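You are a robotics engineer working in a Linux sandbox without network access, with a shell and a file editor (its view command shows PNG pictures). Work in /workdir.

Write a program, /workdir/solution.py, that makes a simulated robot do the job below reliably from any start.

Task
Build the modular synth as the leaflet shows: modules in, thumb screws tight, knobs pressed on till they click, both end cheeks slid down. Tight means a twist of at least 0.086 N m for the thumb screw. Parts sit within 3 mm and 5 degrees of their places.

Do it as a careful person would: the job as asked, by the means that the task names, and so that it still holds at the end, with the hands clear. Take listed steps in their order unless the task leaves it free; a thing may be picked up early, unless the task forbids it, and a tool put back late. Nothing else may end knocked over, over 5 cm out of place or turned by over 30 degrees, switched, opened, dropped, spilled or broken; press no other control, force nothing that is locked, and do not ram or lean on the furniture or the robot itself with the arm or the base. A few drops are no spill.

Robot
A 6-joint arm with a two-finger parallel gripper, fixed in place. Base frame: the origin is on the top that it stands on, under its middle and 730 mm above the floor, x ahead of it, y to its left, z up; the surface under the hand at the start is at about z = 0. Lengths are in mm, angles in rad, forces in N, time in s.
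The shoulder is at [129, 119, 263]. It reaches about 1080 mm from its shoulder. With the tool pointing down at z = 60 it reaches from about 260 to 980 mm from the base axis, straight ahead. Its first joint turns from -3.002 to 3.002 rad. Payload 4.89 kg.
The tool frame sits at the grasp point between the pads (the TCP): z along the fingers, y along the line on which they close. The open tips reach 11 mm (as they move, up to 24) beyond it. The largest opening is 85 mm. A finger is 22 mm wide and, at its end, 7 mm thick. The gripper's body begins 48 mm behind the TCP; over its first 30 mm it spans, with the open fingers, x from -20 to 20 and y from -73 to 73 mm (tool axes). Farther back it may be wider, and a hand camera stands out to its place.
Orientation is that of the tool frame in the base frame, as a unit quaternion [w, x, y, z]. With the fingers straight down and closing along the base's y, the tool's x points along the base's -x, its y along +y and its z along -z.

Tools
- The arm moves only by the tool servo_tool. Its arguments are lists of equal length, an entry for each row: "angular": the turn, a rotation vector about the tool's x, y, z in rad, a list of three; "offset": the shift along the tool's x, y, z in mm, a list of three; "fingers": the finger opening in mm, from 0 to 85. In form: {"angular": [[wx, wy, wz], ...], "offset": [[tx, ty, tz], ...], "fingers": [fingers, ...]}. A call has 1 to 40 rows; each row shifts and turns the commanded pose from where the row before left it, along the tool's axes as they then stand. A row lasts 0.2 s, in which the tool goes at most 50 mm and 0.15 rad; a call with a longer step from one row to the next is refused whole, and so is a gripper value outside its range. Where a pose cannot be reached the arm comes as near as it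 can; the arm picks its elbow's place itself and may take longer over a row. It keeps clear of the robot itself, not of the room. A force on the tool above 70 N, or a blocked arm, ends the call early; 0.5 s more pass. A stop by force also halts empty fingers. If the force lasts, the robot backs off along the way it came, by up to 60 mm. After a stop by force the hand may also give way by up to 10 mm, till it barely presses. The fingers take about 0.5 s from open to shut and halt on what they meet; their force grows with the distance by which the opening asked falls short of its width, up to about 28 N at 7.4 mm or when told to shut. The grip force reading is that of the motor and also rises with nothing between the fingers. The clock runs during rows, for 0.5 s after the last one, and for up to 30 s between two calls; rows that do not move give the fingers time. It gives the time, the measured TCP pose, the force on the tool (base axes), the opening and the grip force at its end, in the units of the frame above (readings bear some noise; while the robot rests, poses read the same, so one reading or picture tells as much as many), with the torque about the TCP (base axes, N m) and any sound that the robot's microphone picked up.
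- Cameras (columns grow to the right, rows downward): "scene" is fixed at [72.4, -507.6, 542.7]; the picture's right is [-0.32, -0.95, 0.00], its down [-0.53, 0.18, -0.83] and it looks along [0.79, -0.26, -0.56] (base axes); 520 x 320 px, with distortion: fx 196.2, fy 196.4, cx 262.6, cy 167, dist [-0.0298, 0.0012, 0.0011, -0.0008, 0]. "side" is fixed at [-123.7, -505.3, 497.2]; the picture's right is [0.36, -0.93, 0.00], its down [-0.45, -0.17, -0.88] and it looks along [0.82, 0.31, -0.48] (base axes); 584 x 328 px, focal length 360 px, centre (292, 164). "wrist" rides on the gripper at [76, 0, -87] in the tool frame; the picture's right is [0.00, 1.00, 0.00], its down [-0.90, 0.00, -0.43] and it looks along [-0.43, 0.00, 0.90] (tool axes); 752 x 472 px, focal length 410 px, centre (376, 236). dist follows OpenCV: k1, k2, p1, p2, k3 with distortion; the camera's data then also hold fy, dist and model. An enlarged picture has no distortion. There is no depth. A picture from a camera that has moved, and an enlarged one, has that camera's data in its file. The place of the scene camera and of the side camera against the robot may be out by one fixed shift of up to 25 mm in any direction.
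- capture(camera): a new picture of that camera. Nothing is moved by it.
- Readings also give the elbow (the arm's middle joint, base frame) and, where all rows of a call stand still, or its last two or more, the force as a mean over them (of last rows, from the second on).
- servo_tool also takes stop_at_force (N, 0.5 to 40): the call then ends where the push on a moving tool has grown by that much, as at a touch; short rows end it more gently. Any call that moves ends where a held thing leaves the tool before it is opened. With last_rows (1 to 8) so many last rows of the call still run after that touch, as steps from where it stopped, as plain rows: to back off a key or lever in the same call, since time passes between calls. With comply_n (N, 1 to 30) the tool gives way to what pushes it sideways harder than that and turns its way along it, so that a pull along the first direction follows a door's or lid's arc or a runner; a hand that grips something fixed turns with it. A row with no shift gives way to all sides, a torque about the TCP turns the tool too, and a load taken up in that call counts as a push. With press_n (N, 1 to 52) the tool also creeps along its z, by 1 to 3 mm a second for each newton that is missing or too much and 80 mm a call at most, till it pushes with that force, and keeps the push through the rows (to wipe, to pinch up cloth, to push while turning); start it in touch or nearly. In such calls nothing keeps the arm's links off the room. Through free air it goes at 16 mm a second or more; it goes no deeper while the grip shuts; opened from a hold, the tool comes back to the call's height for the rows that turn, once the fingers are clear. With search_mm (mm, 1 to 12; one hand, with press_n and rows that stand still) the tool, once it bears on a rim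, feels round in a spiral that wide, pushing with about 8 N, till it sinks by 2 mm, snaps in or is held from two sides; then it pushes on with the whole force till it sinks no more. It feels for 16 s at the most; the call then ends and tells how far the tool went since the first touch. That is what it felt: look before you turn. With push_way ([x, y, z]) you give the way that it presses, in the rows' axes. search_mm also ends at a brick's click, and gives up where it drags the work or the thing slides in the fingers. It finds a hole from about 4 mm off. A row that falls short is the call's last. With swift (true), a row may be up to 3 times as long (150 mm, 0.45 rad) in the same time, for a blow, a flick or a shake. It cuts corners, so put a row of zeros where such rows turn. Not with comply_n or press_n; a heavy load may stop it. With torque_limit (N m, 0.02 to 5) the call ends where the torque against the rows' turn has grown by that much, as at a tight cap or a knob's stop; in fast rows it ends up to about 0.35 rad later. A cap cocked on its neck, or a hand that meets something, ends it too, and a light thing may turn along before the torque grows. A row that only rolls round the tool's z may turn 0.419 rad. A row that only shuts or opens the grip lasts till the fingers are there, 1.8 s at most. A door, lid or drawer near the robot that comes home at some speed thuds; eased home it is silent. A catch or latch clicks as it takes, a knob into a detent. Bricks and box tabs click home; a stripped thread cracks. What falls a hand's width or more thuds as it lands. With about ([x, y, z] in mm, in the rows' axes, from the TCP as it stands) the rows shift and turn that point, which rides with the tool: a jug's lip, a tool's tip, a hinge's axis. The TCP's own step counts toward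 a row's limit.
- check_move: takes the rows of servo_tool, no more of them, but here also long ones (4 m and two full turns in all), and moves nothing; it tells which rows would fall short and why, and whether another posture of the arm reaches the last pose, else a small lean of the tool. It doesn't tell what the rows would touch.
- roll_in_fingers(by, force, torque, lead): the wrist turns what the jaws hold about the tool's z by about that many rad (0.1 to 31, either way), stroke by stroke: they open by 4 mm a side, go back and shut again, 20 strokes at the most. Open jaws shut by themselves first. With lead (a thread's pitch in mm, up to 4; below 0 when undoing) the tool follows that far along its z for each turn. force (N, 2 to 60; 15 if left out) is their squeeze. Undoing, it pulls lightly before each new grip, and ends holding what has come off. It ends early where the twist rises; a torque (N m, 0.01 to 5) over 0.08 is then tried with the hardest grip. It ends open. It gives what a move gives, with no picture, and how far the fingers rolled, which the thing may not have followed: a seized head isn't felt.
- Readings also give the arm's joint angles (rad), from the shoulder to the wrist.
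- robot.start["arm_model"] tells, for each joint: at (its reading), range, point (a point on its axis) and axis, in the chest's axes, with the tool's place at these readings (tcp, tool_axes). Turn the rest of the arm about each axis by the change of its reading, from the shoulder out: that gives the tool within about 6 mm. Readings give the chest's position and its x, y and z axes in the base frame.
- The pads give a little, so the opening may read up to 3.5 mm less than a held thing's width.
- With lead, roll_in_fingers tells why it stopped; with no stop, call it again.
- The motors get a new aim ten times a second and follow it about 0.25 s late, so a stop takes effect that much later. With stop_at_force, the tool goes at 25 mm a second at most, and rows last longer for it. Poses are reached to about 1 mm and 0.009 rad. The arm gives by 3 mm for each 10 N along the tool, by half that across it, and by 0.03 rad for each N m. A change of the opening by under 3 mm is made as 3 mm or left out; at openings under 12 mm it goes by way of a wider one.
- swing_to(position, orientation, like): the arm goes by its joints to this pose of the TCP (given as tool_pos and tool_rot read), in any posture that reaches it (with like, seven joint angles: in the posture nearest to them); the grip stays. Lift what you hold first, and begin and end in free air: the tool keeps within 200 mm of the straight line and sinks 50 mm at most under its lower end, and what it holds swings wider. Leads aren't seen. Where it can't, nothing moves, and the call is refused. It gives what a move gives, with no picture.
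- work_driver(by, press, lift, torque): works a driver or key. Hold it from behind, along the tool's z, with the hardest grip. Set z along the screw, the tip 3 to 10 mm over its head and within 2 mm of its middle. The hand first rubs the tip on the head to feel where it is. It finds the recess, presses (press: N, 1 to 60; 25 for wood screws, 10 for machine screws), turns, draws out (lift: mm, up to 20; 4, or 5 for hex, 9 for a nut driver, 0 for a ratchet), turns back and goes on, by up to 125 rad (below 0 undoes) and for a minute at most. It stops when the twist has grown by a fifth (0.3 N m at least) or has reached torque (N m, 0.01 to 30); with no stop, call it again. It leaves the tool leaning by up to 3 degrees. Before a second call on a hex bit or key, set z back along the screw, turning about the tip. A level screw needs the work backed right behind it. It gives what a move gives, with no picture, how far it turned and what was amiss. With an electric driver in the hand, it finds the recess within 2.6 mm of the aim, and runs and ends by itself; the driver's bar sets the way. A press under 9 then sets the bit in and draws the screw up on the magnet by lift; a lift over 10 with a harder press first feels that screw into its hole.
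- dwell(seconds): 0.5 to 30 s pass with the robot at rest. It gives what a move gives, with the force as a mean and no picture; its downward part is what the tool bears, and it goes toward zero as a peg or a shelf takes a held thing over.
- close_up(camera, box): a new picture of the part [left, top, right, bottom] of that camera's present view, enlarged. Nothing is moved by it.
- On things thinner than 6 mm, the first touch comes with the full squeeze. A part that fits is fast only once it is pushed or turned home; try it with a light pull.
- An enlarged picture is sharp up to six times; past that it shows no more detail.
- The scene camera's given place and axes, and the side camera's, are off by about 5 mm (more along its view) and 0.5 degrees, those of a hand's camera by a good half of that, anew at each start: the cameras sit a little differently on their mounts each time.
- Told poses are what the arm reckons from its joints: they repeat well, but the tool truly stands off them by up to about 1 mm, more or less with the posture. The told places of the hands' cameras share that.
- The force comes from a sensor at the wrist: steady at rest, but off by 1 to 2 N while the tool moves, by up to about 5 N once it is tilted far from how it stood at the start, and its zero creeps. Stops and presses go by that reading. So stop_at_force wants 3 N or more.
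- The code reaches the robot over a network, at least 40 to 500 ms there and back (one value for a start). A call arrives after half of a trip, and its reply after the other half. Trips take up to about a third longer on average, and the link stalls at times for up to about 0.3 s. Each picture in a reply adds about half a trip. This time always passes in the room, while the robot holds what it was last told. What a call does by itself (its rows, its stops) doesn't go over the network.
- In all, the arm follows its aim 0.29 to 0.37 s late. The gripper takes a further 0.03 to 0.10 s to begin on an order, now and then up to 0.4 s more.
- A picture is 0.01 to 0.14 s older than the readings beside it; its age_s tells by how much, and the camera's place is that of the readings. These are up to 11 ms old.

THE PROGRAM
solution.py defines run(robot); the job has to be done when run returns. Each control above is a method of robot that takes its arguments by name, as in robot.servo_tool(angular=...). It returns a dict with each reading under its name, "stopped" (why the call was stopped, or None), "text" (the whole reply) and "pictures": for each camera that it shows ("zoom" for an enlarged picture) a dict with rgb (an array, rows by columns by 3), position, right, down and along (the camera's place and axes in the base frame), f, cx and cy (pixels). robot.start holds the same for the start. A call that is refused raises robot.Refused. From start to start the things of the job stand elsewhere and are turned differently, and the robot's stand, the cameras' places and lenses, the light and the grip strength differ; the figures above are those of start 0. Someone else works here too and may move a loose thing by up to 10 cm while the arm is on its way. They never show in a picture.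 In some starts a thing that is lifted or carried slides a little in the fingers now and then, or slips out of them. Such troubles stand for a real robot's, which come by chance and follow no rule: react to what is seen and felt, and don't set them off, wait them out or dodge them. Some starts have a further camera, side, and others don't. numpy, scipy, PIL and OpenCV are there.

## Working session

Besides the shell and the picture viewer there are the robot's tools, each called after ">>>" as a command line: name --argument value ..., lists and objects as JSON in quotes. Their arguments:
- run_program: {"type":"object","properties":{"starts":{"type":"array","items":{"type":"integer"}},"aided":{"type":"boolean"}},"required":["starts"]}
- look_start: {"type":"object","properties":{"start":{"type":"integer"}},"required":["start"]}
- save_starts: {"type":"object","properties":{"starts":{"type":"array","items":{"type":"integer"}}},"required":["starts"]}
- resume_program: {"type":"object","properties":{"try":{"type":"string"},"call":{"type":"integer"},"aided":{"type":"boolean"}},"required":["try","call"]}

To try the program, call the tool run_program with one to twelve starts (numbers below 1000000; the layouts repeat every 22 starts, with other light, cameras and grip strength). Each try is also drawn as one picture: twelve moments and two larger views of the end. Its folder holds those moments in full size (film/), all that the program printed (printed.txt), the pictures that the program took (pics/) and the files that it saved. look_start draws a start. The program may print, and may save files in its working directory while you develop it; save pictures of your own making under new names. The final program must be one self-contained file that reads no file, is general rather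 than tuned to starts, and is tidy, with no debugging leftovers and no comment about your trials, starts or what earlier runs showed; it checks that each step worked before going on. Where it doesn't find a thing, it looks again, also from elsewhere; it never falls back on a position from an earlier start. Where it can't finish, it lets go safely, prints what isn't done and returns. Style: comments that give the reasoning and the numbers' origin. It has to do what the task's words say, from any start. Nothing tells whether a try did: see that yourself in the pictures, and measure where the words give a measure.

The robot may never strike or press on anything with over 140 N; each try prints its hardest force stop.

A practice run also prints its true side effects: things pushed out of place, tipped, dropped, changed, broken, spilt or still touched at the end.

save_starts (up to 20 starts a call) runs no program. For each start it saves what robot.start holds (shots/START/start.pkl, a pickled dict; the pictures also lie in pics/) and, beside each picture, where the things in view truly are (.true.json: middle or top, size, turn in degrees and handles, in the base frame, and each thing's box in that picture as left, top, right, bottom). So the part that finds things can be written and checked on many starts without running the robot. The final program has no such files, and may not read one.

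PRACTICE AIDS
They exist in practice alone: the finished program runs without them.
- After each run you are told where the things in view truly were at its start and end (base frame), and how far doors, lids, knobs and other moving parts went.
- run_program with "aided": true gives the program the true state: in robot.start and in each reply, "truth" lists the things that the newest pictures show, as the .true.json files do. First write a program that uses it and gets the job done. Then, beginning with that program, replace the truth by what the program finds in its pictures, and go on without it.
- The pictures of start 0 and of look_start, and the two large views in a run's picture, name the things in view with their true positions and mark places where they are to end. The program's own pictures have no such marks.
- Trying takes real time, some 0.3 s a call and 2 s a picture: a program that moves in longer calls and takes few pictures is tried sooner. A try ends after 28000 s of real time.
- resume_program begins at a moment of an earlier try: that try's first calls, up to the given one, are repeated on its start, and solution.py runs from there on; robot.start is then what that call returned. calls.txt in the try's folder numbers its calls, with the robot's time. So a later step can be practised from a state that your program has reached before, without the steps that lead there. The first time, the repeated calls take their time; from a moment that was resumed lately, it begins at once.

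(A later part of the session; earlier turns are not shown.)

```bash
cd /workdir && cat src/50_plan.py
```

```text
# ------------------------------------------------------------------------------------------------
# Planning: where the hand can go, and how it can hold a part both where it lies and where it belongs
# ------------------------------------------------------------------------------------------------

# Where each shape can be gripped: the middle of the grip, the axis of closing (None for any way
# across a round thing), the width, how far below that middle the pads may end, and a cost.
GRIPS = {
    MODULE: [((0, 0, 38), X, 12, (7,), 0.0), ((0, 0, 41), Y, 22, (9, 6), 0.8)],
    CHEEK: [((0, y, 49), X, 16, (8,), abs(y) / 60) for y in (-8, 8, -24, 24, -42, 42)],
    SCREW: [((0, 0, 21), None, 16, (7, 4), 0.0), ((0, 0, 12), Z, 24, (7,), 1.0)],
    KNOB: [((0, 0, 10), None, 19, (6, 4), 0.0), ((0, 0, 8.5), Z, 17, (7,), 1.0)],
}

# A module on its side is stood up by its handle's upper corner; any deeper, the fingers meet the shafts.
CORNER_GRIPS = [((x, 0, 45.5), Y, 22, (5, 4), 0.0) for x in span(3)]

PITCHES = np.array([0, 6, -6, 12, -12, 24, -24, 35, -35, 45, -45, 54, -54]) * DEG

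# The robot's own base plate, and the space beside it that no camera has looked into.
STAND = Thing("stand", Shape([box((-200, 165), span(225), (0, 110)), box((-400, 70), (-900, 0), (0, 300))]), np.eye(4))

# The forearm and the wrist are about 80 mm thick; this radius keeps a little room round them. From its
# own parts, the robot stays farther away.
BALL, OWN_ROOM = 52.0, 62.0

# Nothing loose is higher than the skiff with its knobs, 75 mm, wherever someone may have put it.
CLEAR_HEIGHT = 90.0

# A pose high over the middle of the table, from which every other one is easy to get to.
HUB = shift((550, -180, 330)) @ downward(-0.4)

# A place for a part: its pose, how far above that the fingers let go, and the turns that do as well.
Place = collections.namedtuple("Place", "frame let_go leeway")
Grasp = collections.namedtuple("Grasp", "tool hover lifted opening width held askew")


class World:
    """All that is known to stand on the table, and the questions that a move has to ask of it."""

    def __init__(self, kinematics):
        self.kinematics = kinematics
        self.room = self.skiff = self.strip = None
        self.loose, self.filled = [], []
        # Tool poses that the arm failed to get to, whatever was in the way.
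        self.barred = []
        # A module has a little play in its bay, and takes its shafts and its hole along.
        self.offsets = collections.defaultdict(pose)

    @property
    def modules(self):
        return sum(seat.shape is MODULE for seat in self.filled)

    @property
    def assembly(self):
        return Thing("skiff", skiff_with(self.modules), self.skiff.frame)

    def around_assembly(self):
        return self.loose + [self.seated(seat) for seat in self.filled if seat.shape is not MODULE]

    def seated(self, seat):
        # A screw has to pass both the panel's hole and the rail's.
        offset = between(pose(), self.offsets[seat.host or seat], 0.5 if seat.shape is SCREW else 1)
        return Thing(seat.name, seat.shape, self.skiff.frame @ offset @ seat.frame)

    def place_of(self, seat):
        return Place(self.seated(seat).frame, seat.way[-1][1], spins(24 if seat.shape.flanks else 1))

    def things(self, but=None):
        known = [self.room and self.room.leaflet, self.skiff, self.strip, *self.loose]
        return [thing for thing in known if thing and thing is not but] + [
            self.seated(seat) for seat in self.filled if seat is not but]

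    def arm_balls(self, joints):
        """The middles of balls that stand for the upper arm, the forearm and the wrist's two elbows."""
        tool, elbow, end, across = self.kinematics.chain(joints)
        aside = self.kinematics.sideways * across
        knee, wrist = end + aside, tool[:3, 3] - self.kinematics.tool * tool[:3, 2]
        return (np.linspace(self.kinematics.shoulder, elbow, 8) + aside,
                np.array([*np.linspace(elbow, end, 8)[2:], end - 25 * across]),
                np.array([end + 60 * across, knee, knee - 25 * unit(wrist - knee), wrist, wrist - 25 * tool[:3, 2]]))

    def spare(self, tool, opening, things, held=None, ease=0.0):
        """By how much the arm, the hand and what it holds clear everything, up to 15 mm.

        The robot keeps clear of itself anyway, so on the way it may come closer to itself by ease.
        """
        joints = self.kinematics.solve(tool)
        if joints is None or any(distance(tool, bad) < 20 and np.linalg.norm(turn_between(tool, bad)) < 0.2 for bad in self.barred):
            return -np.inf
        hand = hand_at(round(opening))
        points, room = apply(tool, hand.points), hand.room
        upper, fore, wrist = self.arm_balls(joints)
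        balls = np.vstack([fore, wrist])
        own = min(spatial.distance.cdist(upper, points).min() - OWN_ROOM / 2, spatial.distance.cdist(fore, points).min(),
                  STAND.gap(balls).min())
        least = min(15.0, own - OWN_ROOM + ease, (points[:, 2] - hand.floor).min())
        if held is not None:
            points = np.vstack([points, apply(tool @ held.frame, held.shape.points)])
            room = np.r_[room, np.full(len(held.shape.points), 1.5)]
        least = min(least, (STAND.gap(points[points[:, 0] < 200]) - 5).min(initial=np.inf))
        if self.room:
            least = min(least, (points[:, 2] - self.room.height(points) - room).min())
        points, room = np.vstack([points, balls]), np.r_[room, np.full(len(balls), BALL)]
        if self.room:
            walls = np.minimum(self.room.far - points[:, 0], points[:, 1] - self.room.side) - 3
            least = min(least, (np.minimum(walls, points[:, 2]) - room).min())
        low = points[:, 2] - room
        for thing in things:
            middle = thing.middle
            near = low < middle[2] + thing.shape.radius + 15
            near[near] = np.linalg.norm(points[near] - middle, axis=1) < thing.shape.radius + room[near] + 15
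            if least >= 0 and near.any():
                least = min(least, (thing.gap(points[near]) - room[near]).min())
        return least

    def spare_along(self, poses, opening, things, held=None, ease=0.0):
        least = np.inf
        for tool in poses:
            least = min(least, self.spare(tool, opening, things, held, ease))
            if least < 0:
                break
        return least

    def sweep(self, joints, goal, step):
        """Poses at most step mm apart that take the joints evenly to a goal."""
        target = self.kinematics.solve(goal)
        for count in itertools.count(max(1, int(distance(self.kinematics.chain(joints)[0], goal) / step))):
            poses = [self.kinematics.chain(between)[0] for between in np.linspace(joints, target, count + 1)]
            if all(distance(*pair) < step and np.linalg.norm(turn_between(*pair)) < 0.14 for pair in zip(poses, poses[1:])):
                return poses[1:-1] + [goal]

    def raised(self, tool, opening, held, height):
        """The pose straight above, with all of the hand over a height; drawn in where reach demands."""
        lowest = apply(tool, hand_at(round(opening)).points)[:, 2].min()
        if held is not None:
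            lowest = min(lowest, apply(tool @ held.frame, held.shape.points)[:, 2].min())
        for inward in (0, 15, 40, 80, 140):
            above = shift(max(height - lowest, 0) * Z - inward * unit(tool[:3, 3] * (1, 1, 0))) @ tool
            if self.kinematics.solve(above) is not None:
                return above
        return None

    def route(self, tool, joints, goal, opening, held):
        """Poses that lead up, across and down to a goal without touching anything."""
        things = self.things()
        if self.kinematics.solve(goal) is None:
            raise Blocked("a pose is out of reach")
        # Where the hand starts among things, it is enough that rising makes matters no worse.
        at_start = min(self.spare(tool, opening, things, held, 5) - 1, 0)
        for height in (CLEAR_HEIGHT, 170, 280):
            first, last = (self.raised(end, opening, held, height) for end in (tool, goal))
            if first is None or last is None:
                continue
            up, down = straight(tool, first, 30), straight(last, goal, 22)
            if (min((self.spare(row, opening, things, held, 5) for row in up), default=0) < at_start
                    or self.spare_along(down[:-1], opening, things, held, 5) < 0):
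                continue
            # A slanting hand that spins would sweep its camera through the forearm; an upright one does not.
            for stops in ([last], [righted(last), last], [righted(first), righted(last), last], [HUB, last]):
                starts = [self.kinematics.solve(stop) for stop in [first, *stops]]
                starts[0] = starts[0] if up else joints
                if any(start is None for start in starts):
                    continue
                across = [row for start, stop in zip(starts, stops) for row in self.sweep(start, stop, 45)]
                halves = [between(*pair, 0.5) for pair in zip(across, across[1:])]
                if self.spare_along(across[1:-1] + halves, opening, things, held, 9) >= 4:
                    return up + across + down
        raise Blocked("there is no free way for the arm")

    def views(self, thing, away):
        """Free poses from which the camera sees a thing, clear above the fingertips, with their worth."""
        things, outward = self.things(), np.arctan2(thing.middle[1], thing.middle[0])
        others = [other for other in things if distance(other.frame, thing.frame) > 0.1]
        for aside, pitch in itertools.product(np.arange(-2.5, 2.6, 0.5), (0.05, -0.3, -0.6)):
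            tool = aimed_at(thing.middle, outward + aside, pitch, away)
            if self.spare(tool, 85, things) >= 10:
                eye = apply(tool, CAMERA_AT)
                seen = in_sight(eye, thing.outline(eye)[0], thing, others).mean()
                yield tool, unit(thing.middle - eye), seen - 0.03 * abs(aside) + 0.05 * pitch

    def ways_to(self, place, held, width, things, enough=np.inf):
        """Tool poses that set a held thing in a place, with their spare room, the best first."""
        found = []
        for tool, fall in poses_for(place, held, width):
            above = [shift(rise * Z) @ tool for rise in (0, 12, 35, 80)]
            spare = min(self.spare(tool, width, things), self.spare_along(above, width + LET_GO, things))
            if spare >= 0:
                # A wrist near the middle of its range leaves room to correct the aim.
                found.append((min(spare, 4) - 0.4 * abs(self.kinematics.solve(tool)[5]) - fall, tool))
                if len(found) >= enough:
                    break
        return [tool for _, tool in sorted(found, key=lambda pair: -pair[0])]

    def grasps(self, part, askew, place=None):
        """The grasps that reach a part and lift it without touching anything else, the best first.

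        With a place, only those that can turn the part as it has to lie there.
        """
        others, waiting = self.things(but=part), []
        for cost, tool, width, held in sorted(grips_on(part, askew), key=lambda grip: grip[0]):
            while waiting and waiting[0][0] <= cost:
                yield heapq.heappop(waiting)[2]
            if place and next(poses_for(place, held, width), None) is None:
                continue
            if self.spare(tool, width + 6, others) < 0 or self.spare(tool, width, others) < 0:
                continue
            extra = next((extra for extra in (16, 10, 6) if self.spare(tool, width + extra, others + [part]) >= 0), None)
            if extra is None:
                continue
            back = -tool[:3, 2]
            hover = next((shift(85 * way) @ tool for way in (unit(back + Z), back, Z) if self.spare_along(
                [shift(far * way) @ tool for far in (8, 20, 35, 55, 85)], width + extra, others + [part]) >= 0), None)
            lifted = next((shift(UNSEAT * Z + 70 * way) @ tool for way in (Z, unit(back + Z), back) if self.spare_along(
                [shift(UNSEAT * Z + far * way) @ tool for far in (0, 15, 35, 70)], width, others, held) >= 0), None)
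            if hover is not None and lifted is not None:
                cost += 0.02 * (16 - extra) + 0.1 * abs(self.kinematics.solve(tool)[5])
                heapq.heappush(waiting, (cost, id(tool), Grasp(tool, hover, lifted, width + extra, width, held, askew)))
        yield from (grasp for _, _, grasp in sorted(waiting))

    def direct_grasp(self, part, place):
        things = self.things(but=part)
        grasps = itertools.islice(self.grasps(part, False, place), 40 if part.stage == 0 else 0)
        return next((grasp for grasp in grasps if self.ways_to(place, grasp.held, grasp.width, things, enough=1)), None)

    def any_grasps(self, part, place=None):
        return itertools.chain(self.grasps(part, False, place), self.grasps(part, True, place))

    @contextlib.contextmanager
    def without(self, *parts):
        loose, self.loose = self.loose, [thing for thing in self.loose if thing not in parts]
        yield
        self.loose = loose

    def blockers(self, part, place):
        """The loose parts nearby without which a part could be brought nearer to its place."""
        def in_the_way(*others):
            with self.without(*others):
                return self.relay(part, place) is not None

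        # The hand and its camera take up about 170 mm round a part.
        gaps = {other: other.gap(part.points).min() for other in self.loose if other is not part and other.name != "clutter"}
        near = sorted((other for other in gaps if gaps[other] < 170), key=gaps.get)
        if not near or not in_the_way(*near):
            return []
        return [other for other in near if in_the_way(other)] or near

    def free_spots(self, but):
        """Bare places on the table with the most room round them, where the arm works easily."""
        points = level(5, 10).reshape(-1, 3)
        # Wood farther than this from the side wall may be the floor: the table is 800 mm deep.
        bare = self.room.bare & (MAP_Y < self.room.side + 780)[:, None]
        room = np.minimum(CELL * ndimage.distance_transform_edt(bare)[::10, ::10].ravel(), 130)
        for thing in self.things(but):
            room = np.minimum(room, thing.gap(points))
        worth = room - 0.15 * np.abs(np.hypot(points[:, 0], points[:, 1]) - 620) + 0.1 * points[:, 1]
        spots = []
        for index in np.argsort(-worth)[:300]:
            if all(np.linalg.norm(points[index, :2] - spot[:2]) > 70 for spot in spots):
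                spots.append(np.r_[points[index, :2], room[index]])
        return spots[:4]

    def stopovers(self, shape, rest, spots):
        """Places on the table, at the spots that have room enough, for a shape that rests in one way."""
        turns = [0] if shape.flanks and abs(rest[2, 2]) > 0.9 else [0, 1, -1, 2, -2, 3, -3, 4]
        leeway = spins(12 if shape.flanks else 1)
        # A module that is let go within 30 degrees of lying on its side comes to lie so.
        if shape is MODULE and abs(rest[2, 2]) < 0.5:
            leeway += [twisted(pose(), shape.bulk, np.r_[0, 0, 0, angle * Y]) for angle in span(17 * DEG)]
        return [Place(flat(x, y, np.arctan2(y, x) + (4 + eighths) * np.pi / 4) @ rest, 1.0, leeway)
                for x, y, room in spots for eighths in turns if room > shape.radius + 5]

    def leads_on(self, part, place, stopover):
        """Whether a part at a stopover could be taken to its place, or else be turned to an earlier stage."""
        with self.without(part):
            part = part.at(stopover.frame)
            if part.stage == 0:
                return self.direct_grasp(part, place) is not None
            return any(self.moves(part, part.stage - 1, [(*part.bulk[:2], np.inf)], 3))

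    def moves(self, part, stage, spots, tries):
        """Pairs of a grasp and a stopover at which it can leave a part resting at a stage."""
        things = self.things(but=part)
        for rest in RESTS[part.shape][stage]:
            stopovers = self.stopovers(part.shape, rest, spots)
            grasps = list(itertools.islice(self.any_grasps(part, stopovers[0]), tries)) if stopovers else []
            for stopover in stopovers:
                able = (grasp for grasp in grasps if self.ways_to(stopover, grasp.held, grasp.width, things, enough=1))
                yield from ((grasp, stopover) for grasp in itertools.islice(able, 1))

    def relay(self, part, place):
        """A grasp and a stopover that bring a part as much nearer to its place as one move can, or None."""
        spots = self.free_spots(part)
        moves = (move for stage in range(len(RESTS[part.shape]))[:part.stage + 1] for move in self.moves(part, stage, spots, 12))
        return next((move for move in moves if self.leads_on(part, place, move[1])), None)

    def last_resorts(self, part):
        """Places on the table for a part that is to be set down just as it hangs in the hand."""
        hanging = shift(-np.r_[part.middle[:2], part.points[:, 2].min()]) @ part.frame
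        for (x, y, _), yaw in itertools.product(self.free_spots(None), np.array([0, 1, -1, 2]) * np.pi / 2):
            yield Place(flat(x, y, yaw) @ hanging, 1.0, spins(1))


CAMERA_AT = np.array([76.3, 0.0, -87.0])
# The line of sight through row 170 of the wrist picture, in tool axes; the fingertips stay below row 290.
CLEAR_SIGHT = np.array([-np.sin(0.285), 0.0, np.cos(0.285)])
# A screw stands 10 mm deep in the strip, so every lift begins straight up.
UNSEAT = 13.0
# The fingers let go by opening this much more than the part's width.
LET_GO = 8.0


def aimed_at(point, yaw, pitch, away):
    """The tool pose from which the camera sees a point from so far away, clear of the fingers."""
    return shift(point) @ downward(yaw, pitch) @ shift(-CAMERA_AT - away * CLEAR_SIGHT)


def righted(tool):
    """The pose with the same TCP and the fingers swung straight down."""
    axis = np.cross(tool[:3, 2], -Z)
    return twisted(tool, tool[:3, 3], np.r_[0, 0, 0, unit(axis) * np.arccos(np.clip(-tool[2, 2], -1, 1))])


def between(first, second, share):
    moved = first @ turn(share * turn_between(first, second))
    moved[:3, 3] += share * (second[:3, 3] - first[:3, 3])
    return moved


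def straight(first, second, step):
    """Poses along a straight line, without the first one; none if the two are the same."""
    rows = max(distance(first, second) / step, np.linalg.norm(turn_between(first, second)) / 0.12)
    count = int(np.ceil(rows - 1e-6))
    return [between(first, second, (index + 1) / count) for index in range(count)]


def poses_for(place, held, width):
    """The tool poses from which a held thing can be let go into a place, and how far it then falls."""
    hands = [hand_at(round(opening)) for opening in (width, width + LET_GO)]
    for leeway in place.leeway:
        tool = place.frame @ leeway @ inverse(held.frame)
        # The hand slants by 57 degrees at most. A part that it has turned over may have to fall the last
        # bit, for the fingers then end lower than the part does.
        if tool[2, 2] < -0.55:
            lowest = min(apply(tool, held.points)[:, 2].min(), *((apply(tool, hand.points)[:, 2] - hand.floor).min() for hand in hands))
            if lowest > -11:
                yield shift(max(place.let_go, 0.3 - lowest) * Z) @ tool, max(-lowest, 0)


def spins(count):
    return [turn(2 * np.pi * index / count * Z) for index in range(count)]


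def grip_across(part):
    """A grip like those of GRIPS across the middle of a long part, however it lies."""
    points, across = apply(part.frame, part.shape.points[abs(part.shape.points[:, 1]) < PAD_HALF + 1]), unit(np.cross(part.frame[:3, 1], Z))
    aside = points @ across
    # The pads have to reach down to the widest place on either side.
    height = min(points[side * aside > (side * aside).max() - 4, 2].mean() for side in (-1, 1))
    middle = part.middle + ((aside.min() + aside.max()) / 2 - part.middle @ across) * across + (height - part.middle[2]) * Z
    return apply(inverse(part.frame), middle), across @ part.frame[:3, :3], np.ptp(aside), (7, 3), 1.0


def grips_on(part, askew):
    """Every way to close the fingers on a resting part: (cost, tool pose, width, the part in the tool).

    Where room or reach runs out, a grip may be askew. The part then swings round to the pads, or
    at least is held well enough to be set down in a better place.
    """
    axes, is_round = part.frame[:3, :3], bool(part.shape.flanks)
    upright = abs(axes[2, 2]) > 0.9
    swivels = (0,) if is_round and upright else (0, 12, -12, 24, -24, 36, -36) if is_round else (0, 10, -10, 20, -20)
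    rolls = (0, 7, -7, 14, -14) + (21, -21) * is_round
    slants = list(itertools.product(swivels, rolls))[1:] if askew else [(0, 0)]
    grips = GRIPS[part.shape]
    if not is_round and part.stage > 0 and abs(axes[2, 1]) < 0.7:
        grips = grips + [grip_across(part)] + CORNER_GRIPS * (part.shape is MODULE)
    for middle, axis, width, depths, cost in grips:
        middle, across = apply(part.frame, middle), unit(np.cross(axes[:, 2], Z)) if axis is None else axes @ axis
        if abs(across[2]) > 0.5:
            continue
        yaws = np.arctan2(across[1], across[0]) + np.array([-0.5, 0.5]) * np.pi
        yaws = np.arange(24) * np.pi / 12 if axis is None and upright else yaws
        depths = np.minimum(depths[:1] if askew else depths, middle[2] - 1)
        for yaw, pitch, depth in itertools.product(yaws, PITCHES, dict.fromkeys(depths)):
            # The pad's lowest corner ends depth under the grip's middle, and at the middle's height
            # the pad reaches equally far ahead of it and behind it.
            slope, ahead = abs(pitch) + 1e-6, heading(yaw) * (1 if pitch <= 0 else -1)
            behind = depth * np.tan(slope)
            centring = (min(depth / np.tan(slope), 2 * PAD_HALF / np.cos(slope) - behind) - behind) / 2
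            tips = middle + (PAD_HALF * np.cos(slope) - centring) * ahead + (PAD_HALF * np.sin(slope) - depth) * Z
            square = shift(tips) @ downward(yaw, pitch) @ shift(-tip_depth(width) * Z)
            # The hand rolls with a part that leans sideways.
            square = twisted(square, middle, np.r_[0, 0, 0, np.cross(square[:3, 1], across) * (square[:3, 1] @ across) * (axis is not None)])
            held = part.at(inverse(square) @ part.frame)
            # A lying screw is best taken at a slant, with the camera on top: a quarter turn then stands
            # it up with the hand slanting the other way, and the camera sees it from the side.
            price = cost + 0.1 * (depths[0] - depth) + 0.2 * max(-pitch, 0) + abs(pitch - 0.9 * (part.shape is SCREW and not upright))
            # The camera sees both ends of a cheek only if its middle is a little to the camera's side.
            price += 0.3 * (part.shape is CHEEK and held.middle[0] < 0)
            for swivel, roll in slants:
                # The lower finger has to stay off the table.
                rise = (width / 2 + 11) * np.sin(abs(roll) * DEG) * (1 if is_round else 0.5)
                tool = twisted(square, middle, np.r_[rise * Z, roll * DEG * heading(yaw)])
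                tool = twisted(tool, middle, np.r_[0, 0, 0, swivel * DEG * Z])
                yield price + (abs(swivel) + 3 * abs(roll)) / 15, tool, width, held
```

```bash
cd /workdir && cat src/60_arm.py && sed -n 1,260p src/70_job.py
```

```text
# ------------------------------------------------------------------------------------------------
# The arm: moves, the gripper and the wrist camera
# ------------------------------------------------------------------------------------------------

class Arm:
    def __init__(self, robot):
        self.robot, self.reading, self.lens = robot, robot.start, Lens()
        # Rows count from the commanded pose, which the arm only follows in steps of 1 mm and
        # 0.009 rad. Keeping track of it stops those steps from adding up.
        self.aimed, self.opening = self.tool, min(self.width, 85.0)
        # What the fingers hold, as a thing in the tool frame, and how wide it was when they closed.
        self.held, self.held_width = None, 0.0
        self.heard = []
        first = Picture(robot.start["pictures"]["wrist"], self.lens, self.tool, self.width)
        self.camera_in_tool, self.optics = inverse(self.tool) @ first.told, (first.size, first.focal)

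    @property
    def tool(self):
        w, x, y, z = self.reading["tool_rot"]
        return pose(Rotation.from_quat([x, y, z, w]).as_matrix(), self.reading["tool_pos"])

    @property
    def joints(self):
        return np.delete(self.reading["joint angles"], 2)

    @property
    def width(self):
        return self.reading["gripper_width"]

    @property
    def carried(self):
        return self.held.at(self.tool @ self.held.frame)

    def call(self, name, aimed=None, **arguments):
        try:
            self.reading = getattr(self.robot, name)(**arguments)
        except self.robot.Refused as refusal:
            raise Trouble(f"{name} was refused: {refusal}") from refusal
        arrived = aimed is not None and not self.reading["stopped"] and "out of reach" not in self.reading["text"]
        # The arm stands within half a step of its commanded pose; any more is an error of the tracking.
        ahead = inverse(self.tool) @ aimed if arrived else pose()
        self.aimed = self.tool @ shift(np.clip(ahead[:3, 3], -0.6, 0.6)) @ turn(np.clip(turn_between(pose(), ahead), -0.005, 0.005))
        self.heard += [row for row in self.reading["text"].splitlines() if row.startswith("heard")]
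        # Even a module's panel or a screw's shank would keep the fingers 2 mm apart.
        if self.held is not None and self.width < 1.2:
            name, self.held = self.held.name, None
            raise Lost(f"the {name} left the fingers")
        return self.reading["stopped"]

    def follow(self, poses, touch=None):
        """Go through the poses. With touch, stop where the push grows by that many N and say if it did."""
        poses = [self.aimed, *poses]
        for first in range(0, len(poses) - 1, 40):
            pairs = list(zip(poses[first:first + 40], poses[first + 1:]))
            stopped = self.call(
                "servo_tool", pairs[-1][1], angular=[turn_between(*pair).tolist() for pair in pairs],
                offset=[(inverse(here) @ there)[:3, 3].tolist() for here, there in pairs],
                fingers=[float(self.opening)] * len(pairs), **({"stop_at_force": touch} if touch else {}))
            if stopped and touch:
                return True
            if stopped:
                raise Blocked(f"a move was stopped: {stopped}")
        if distance(self.tool, poses[-1]) > 12:
            self.aimed = self.tool
            raise Blocked("a move fell short")
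        return False

    def along(self, *goals, step=20.0, touch=None):
        """Go in straight lines through the goals, by step mm a row."""
        legs = zip([self.aimed, *goals], goals)
        return self.follow([row for leg in legs for row in straight(*leg, step)] + [goals[-1]], touch)

    def rise(self, height, step=20.0):
        self.along(shift(height * Z) @ self.aimed, step=step)

    def set_fingers(self, opening):
        self.opening = opening
        self.follow([self.aimed] * 3)

    def picture(self, *things, margin=10.0):
        """A new wrist picture: the whole view, or enlarged so that things and a margin round them fill it."""
        if things:
            size, focal = self.optics
            into = inverse(self.tool @ self.camera_in_tool @ self.lens.error)
            local = np.vstack([apply(into @ thing.frame, thing.shape.points) for thing in things])
            depth = np.maximum(local[:, 2:], 30)
            low, high = (np.clip(pick(size / 2 + focal * (local[:, :2] + side * margin) / depth, axis=0), 0, size)
                         for pick, side in ((np.min, -1), (np.max, 1)))
            # Enlarging shows more detail up to six times.
            half = size / 2 * max(((high - low) / size).max(), 1 / 5.5)
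            middle = np.clip((low + high) / 2, half, size - half)
            corners = np.rint(np.r_[middle - half, middle + half]).astype(int).tolist()
            data = self.robot.close_up(camera="wrist", box=corners)["pictures"]["zoom"]
        else:
            data = self.robot.capture(camera="wrist")["pictures"]["wrist"]
        return Picture(data, self.lens, self.tool, self.width, self.held and self.carried)


# ------------------------------------------------------------------------------------------------
# The job
# ------------------------------------------------------------------------------------------------

class Seat:
    """Where a part ends, in the skiff's frame.

    host is the seat of the module that the part goes into, if any. way lists the points (outward, up)
    by which it goes there: at the first it is about to meet what it fits into, and at the last the
    fingers let go.
    """

    def __init__(self, label, name, shape, frame, host, way):
        self.label, self.name, self.shape, self.frame, self.host, self.way = label, name, shape, frame, host, way


def list_seats():
    """The leaflet's steps in their order."""
    panel = RAIL_TOP + PANEL_THICK
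    # A module's can has to pass between the rails, beside pins that end 59 mm up.
    modules = [Seat(f"{name} module", name, MODULE, flat(x, 0, 0, MODULE_SEATED), None, [(0, 59 - MODULE_SEATED), (0, 0)])
               for name, x in zip(MODULES, BAYS)]
    # A tight screw's collar lies on the panel. It stands by itself once its tip is 2 mm into the rail.
    screws = [Seat(f"thumb screw of the {module.name}", "screw", SCREW, flat(x, HOLE_Y, 0, panel - 10), module, [(0, 10), (0, 5.5)])
              for module, x in zip(modules, BAYS)]
    # A knob clicks home just above the nut, 11.5 mm down the shaft.
    knobs = [Seat(f"{row} {name}", name, KNOB, flat(x, y, 0, panel + 3.5), module, [(0, 11.5), (0, 4)])
             for name, module, x in zip(KNOBS, modules, BAYS) for row, y in (("rear", SHAFT_Y), ("front", -SHAFT_Y))]
    # A cheek keeps off the rails' ends until the dovetail's tapered top is in its slot, and ends on the
    # floor plate. The inner finger cannot follow it below the panels.
    cheeks = [Seat(f"{end} cheek", "cheek", CHEEK, flat(side * (RAIL_END + CHEEK_HALF + 0.3), 0, yaw, FLOOR_TOP), None,
                   [(1.5, panel - FLOOR_TOP), (1.5, 40), (0, 35), (0, 9)])
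              for end, side, yaw in (("left", -1, np.pi), ("right", 1, 0))]
    return modules + screws + knobs + cheeks


# Camera places (x, y, z, yaw, pitch) for an overview: two rows along the table, above the leaflet's
# top, and two views across it.
STATIONS = ((250, -130, 480, 0, 0.2), (430, -130, 480, 0, 0.2), (610, -130, 480, 0, 0.2), (790, -100, 410, 0, -0.1),
            (830, -200, 400, -1.3, 0), (750, -400, 410, 0, -0.1), (600, -400, 480, 0, 0.2), (420, -400, 480, 0, 0.2),
            (240, -400, 480, 0, 0.2), (400, -130, 480, -1.8, 0.1))
# Each new overview is shifted and turned (x, y, yaw), so that it sees what was hidden before.
DETOURS = ((0, 0, 0), (-50, 50, -0.3), (25, -25, -0.5), (-20, 20, 0.25))
# Views (yaw, pitch, distance) that differ enough to tell the camera's error from the skiff's place.
SKIFF_VIEWS = ((-2.2, 0.1, 280), (-0.9, -0.45, 300), (-0.2, 0.45, 400), (0.9, 0, 240), (2.2, 0.1, 280))

# Where a part lands beside its hole, the aim is shifted by each of these in turn (mm, in the seat's axes).
PROBES = ((0, 0), (0, 0), (1, 0), (-1, 0), (0, 1), (0, -1), (1.3, 1.3), (-1.3, -1.3), (1.3, -1.3), (-1.3, 1.3))

# A screw's tip feels for the panel this far along the rail from its hole.
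BESIDE = 7.0

# Mishaps come singly, so a step that has failed this often will not work.
ATTEMPTS = 8

# The wrist's force reading is off by up to 2 N while it moves, so a touch is twice that.
TOUCH = 4.0
# The task asks for 0.086 N m; the wrist's reading of it wavers by about 0.02.
TIGHT, PITCH = 0.11, 0.7


class Builder:
    def __init__(self, robot):
        self.arm, self.world = Arm(robot), World(Kinematics(robot.start))
        self.seats, self.finished = list_seats(), []
        self.surveys = 0

    # ---- moving and looking ----

    def travel(self, goal, opening=None):
        arm = self.arm
        if opening is not None and arm.held is None:
            arm.opening = opening
        width = arm.held_width if arm.held else max(arm.width, arm.opening)
        # The still row lets the arm, which lags by a third of a second, come to rest before a picture.
        try:
            arm.follow(self.world.route(arm.aimed, arm.joints, goal, width, arm.held) + [goal])
        except Blocked:
            self.world.barred.append(goal)
            raise

    def pictures_from(self, poses, *things):
        """Pictures from those of the poses that the arm can get to."""
        pictures = []
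        for tool in poses:
            if self.world.spare(tool, 85, self.world.things(), self.arm.held) >= 10:
                self.travel(tool, 85.0)
                pictures.append(self.arm.picture(*things, margin=25))
        if len(pictures) < 3:
            raise Trouble("there are too few places to look from")
        return pictures

    def find_view(self, thing, liking, nearest=250):
        """Go to the free place that shows a thing best, and whose line of sight is liked most."""
        for away in nearest * np.array([1, 1.3, 1.7]):
            views = list(self.world.views(thing, away))
            if views:
                return self.travel(max(views, key=lambda view: view[2] + liking(view[1]))[0], 85.0)
        raise Trouble(f"there is no place to look at the {thing.name} from")

    def look_at(self, thing, liking=lambda sight: 0.0, nearest=250):
        self.find_view(thing, liking, nearest)
        return self.arm.picture(thing, margin=14)

    # ---- finding ----

    def survey(self):
        """Find the room, the skiff and all loose parts anew."""
        arm, world = self.arm, self.world
        x, y, aside = DETOURS[self.surveys % len(DETOURS)]
        self.surveys += 1
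        if world.room is None:
            arm.rise(max(380 - arm.tool[2, 3], 0), 40)
        pictures = self.pictures_from(shift(np.add(place, (x, y, 0))) @ downward(yaw + aside, pitch) @ shift(-CAMERA_AT)
                                      for *place, yaw, pitch in STATIONS)
        if world.skiff is None:
            # Most of the middle of the work space is bare table.
            middle = level(0, 5)[40:85, 25:85]
            arm.lens.table = np.nanmedian([picture.sample(middle, picture.tints) for picture in pictures], axis=(0, 1, 2))
        if world.skiff is None or support(world.assembly, pictures, world.around_assembly()) < SURE:
            self.locate_skiff(pictures)
        survey = Survey(pictures)
        room = Room(survey)
        fixed = [world.skiff, *map(world.seated, world.filled)]
        for thing in fixed:
            survey.strike(thing)
        wanted = [seat.name for seat in self.seats if seat not in world.filled]
        if arm.held:
            wanted.remove(arm.held.name)
        world.strip, world.loose = find_parts(survey, wanted, [room.leaflet, *fixed])
        room.note_clutter(survey)
        world.room = room

    def locate_skiff(self, overview):
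        """Find the skiff and which way round it stands, and on first sight calibrate the camera on it."""
        arm, world = self.arm, self.world
        survey = Survey(overview)
        room, shape = Room(survey), skiff_with(world.modules)
        worth, skiff = find_skiff(survey, shape)
        if worth < FAINT:
            raise Lost("the skiff was not found")
        survey.strike(skiff)
        room.note_clutter(survey)
        first = world.skiff is None
        world.room, world.skiff, world.strip, world.loose = room, Thing("skiff", SKIFF, skiff.frame), None, []
        top = apply(skiff.frame, RAIL_TOP * Z)
        outward = np.arctan2(top[1], top[0] - 60) - 0.25
        pictures = self.pictures_from((aimed_at(top, outward + yaw, pitch, away) for yaw, pitch, away in SKIFF_VIEWS), skiff)
        ends = [fit_resting(end, pictures, [], reach=12) for end in (skiff, turned_round(skiff))]
        if first:
            ends = [calibrate(arm.lens, ends[0], pictures, [])]
            ends.append(turned_round(ends[0]))
        skiff = max(ends, key=lambda end: evidence(end, pictures, []) if world.modules else hole_depth(end, pictures))
        if first:
            skiff = calibrate(arm.lens, skiff, pictures, [])
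        if support(skiff, pictures, []) < SURE:
            world.skiff = None if first else world.skiff
            raise Lost("what looked like the skiff is something else")
        world.skiff = world.skiff.at(skiff.frame)

    def inspect(self, part):
        """Look closely at a loose part: is it there, is it what it seemed, and which way round is it?"""
        world, name = self.world, part.name
        others = world.things(but=part)
        if part.shape is CHEEK:
            # The slot shows in a slanting view of a broad face, and the other face is plain.
            pictures = [self.look_at(part, lambda sight: min(side * sight @ part.frame[:3, 0], 0.6)) for side in (-1, 1)]
        else:
            pictures = [self.look_at(part)]
        worth, seen = 1.0, part
        if part.shape.flanks:
            # A round thing may have rolled a little.
            worth, seen = max((find_small(name, x, y, world.strip, pictures, others)
                               for x, y, _ in (part.bulk, colour_middle(name, part.bulk, pictures[0]))), key=lambda pair: pair[0])
        if seen.shape is KNOB and seen.stage == 1:
            # Only a look along a knob on its side tells which end has the bore.
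            pictures = [self.look_at(seen, lambda sight: abs(sight @ seen.frame[:3, 2]))]
        if worth >= SURE and seen.shape is not SCREW:
            worth, seen = either_end(seen, pictures, others)
        if worth < SURE:
            part.name = "clutter"
            return False
        part.name, part.shape, part.frame = seen.name, seen.shape, seen.frame
        return seen.name == name

    def candidates(self, name):
        """Each loose part that a close look bears out as the one wanted, the likeliest first."""
        for part in list(self.world.loose):
            if part.name == name and self.inspect(part):
                yield part

    # ---- picking up and putting down ----

    def fetch(self, seat):
        """End up holding a part for the seat, in a grasp that can put it there."""
        place = self.world.place_of(seat)
        # At worst another part is moved out of the way, and this one is set down at every stage of RESTS.
        for _ in range(6):
            blocked = []
            for part in self.candidates(seat.name):
                grasp = self.world.direct_grasp(part, place)
                if grasp:
                    return self.take(part, grasp)
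                if self.bring_nearer(part):
                    break
                blocked.append(part)
            else:
                if not any(self.inspect(other) and self.bring_nearer(other) for part in blocked for other in self.world.blockers(part, place)):
                    break
        raise Lost(f"no {seat.name} was found that the hand can get at")

    def bring_nearer(self, part):
        """Move a part to a free place from which it can be taken to its seat. False if there is no way."""
        seat = next((seat for seat in self.seats if seat.name == part.name and seat not in self.world.filled), None)
        plan = seat and self.world.relay(part, self.world.place_of(seat))
        if plan:
            self.take(part, plan[0])
            self.put_down([plan[1]])
        return bool(plan)

    def take(self, part, grasp):
        arm, world = self.arm, self.world
        self.travel(grasp.hover, grasp.opening)
        pictures, others = [arm.picture(part)], world.things(but=part)
        seen = fit_resting(part, pictures, others, reach=4)
        if merit(seen, pictures, others) < FAINT:
            raise Lost(f"the {part.name} is no longer where it was")
        correction = seen.frame @ inverse(part.frame)
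        tool, part.frame = correction @ grasp.tool, seen.frame
        if arm.along(between(correction @ grasp.hover, tool, 0.5), tool, step=5, touch=TOUCH) and distance(arm.tool, tool) > 2.5:
            arm.along(grasp.hover)
            raise Lost(f"the hand met something on its way to the {part.name}")
        arm.set_fingers(0.0)
        # A part that lies askew or has toppled may turn between the pads, and only needs to be held.
        low, high = (7, grasp.width + 9) if grasp.askew or part.stage else (grasp.width - 2.5, grasp.width + 2.5)
        if not low < arm.width < high:
            width = arm.width
            arm.set_fingers(grasp.opening)
            arm.along(grasp.hover)
            raise Lost(f"the fingers closed to {width:.0f} mm on the {part.name}, not to {grasp.width:.0f}")
        world.loose.remove(part)
        arm.held, arm.held_width = grasp.held, min(arm.width, grasp.width)
        arm.along(shift(UNSEAT * Z) @ tool, correction @ grasp.lifted, step=12)

    def measure_held(self, picture):
        arm = self.arm
        worth, seen = fit_held(arm.carried, picture.of_carried(), apply(arm.tool, (tip_depth(arm.held_width) - 6) * Z))
        if worth < SURE:
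            raise Trouble(f"the {seen.name} does not sit in the fingers as it should")
        arm.held = seen.at(inverse(arm.tool) @ seen.frame)

    def let_go(self):
        arm = self.arm
        part, arm.held = arm.carried, None
        arm.set_fingers(arm.held_width + LET_GO)
        arm.rise(70, 12)
        return part
```

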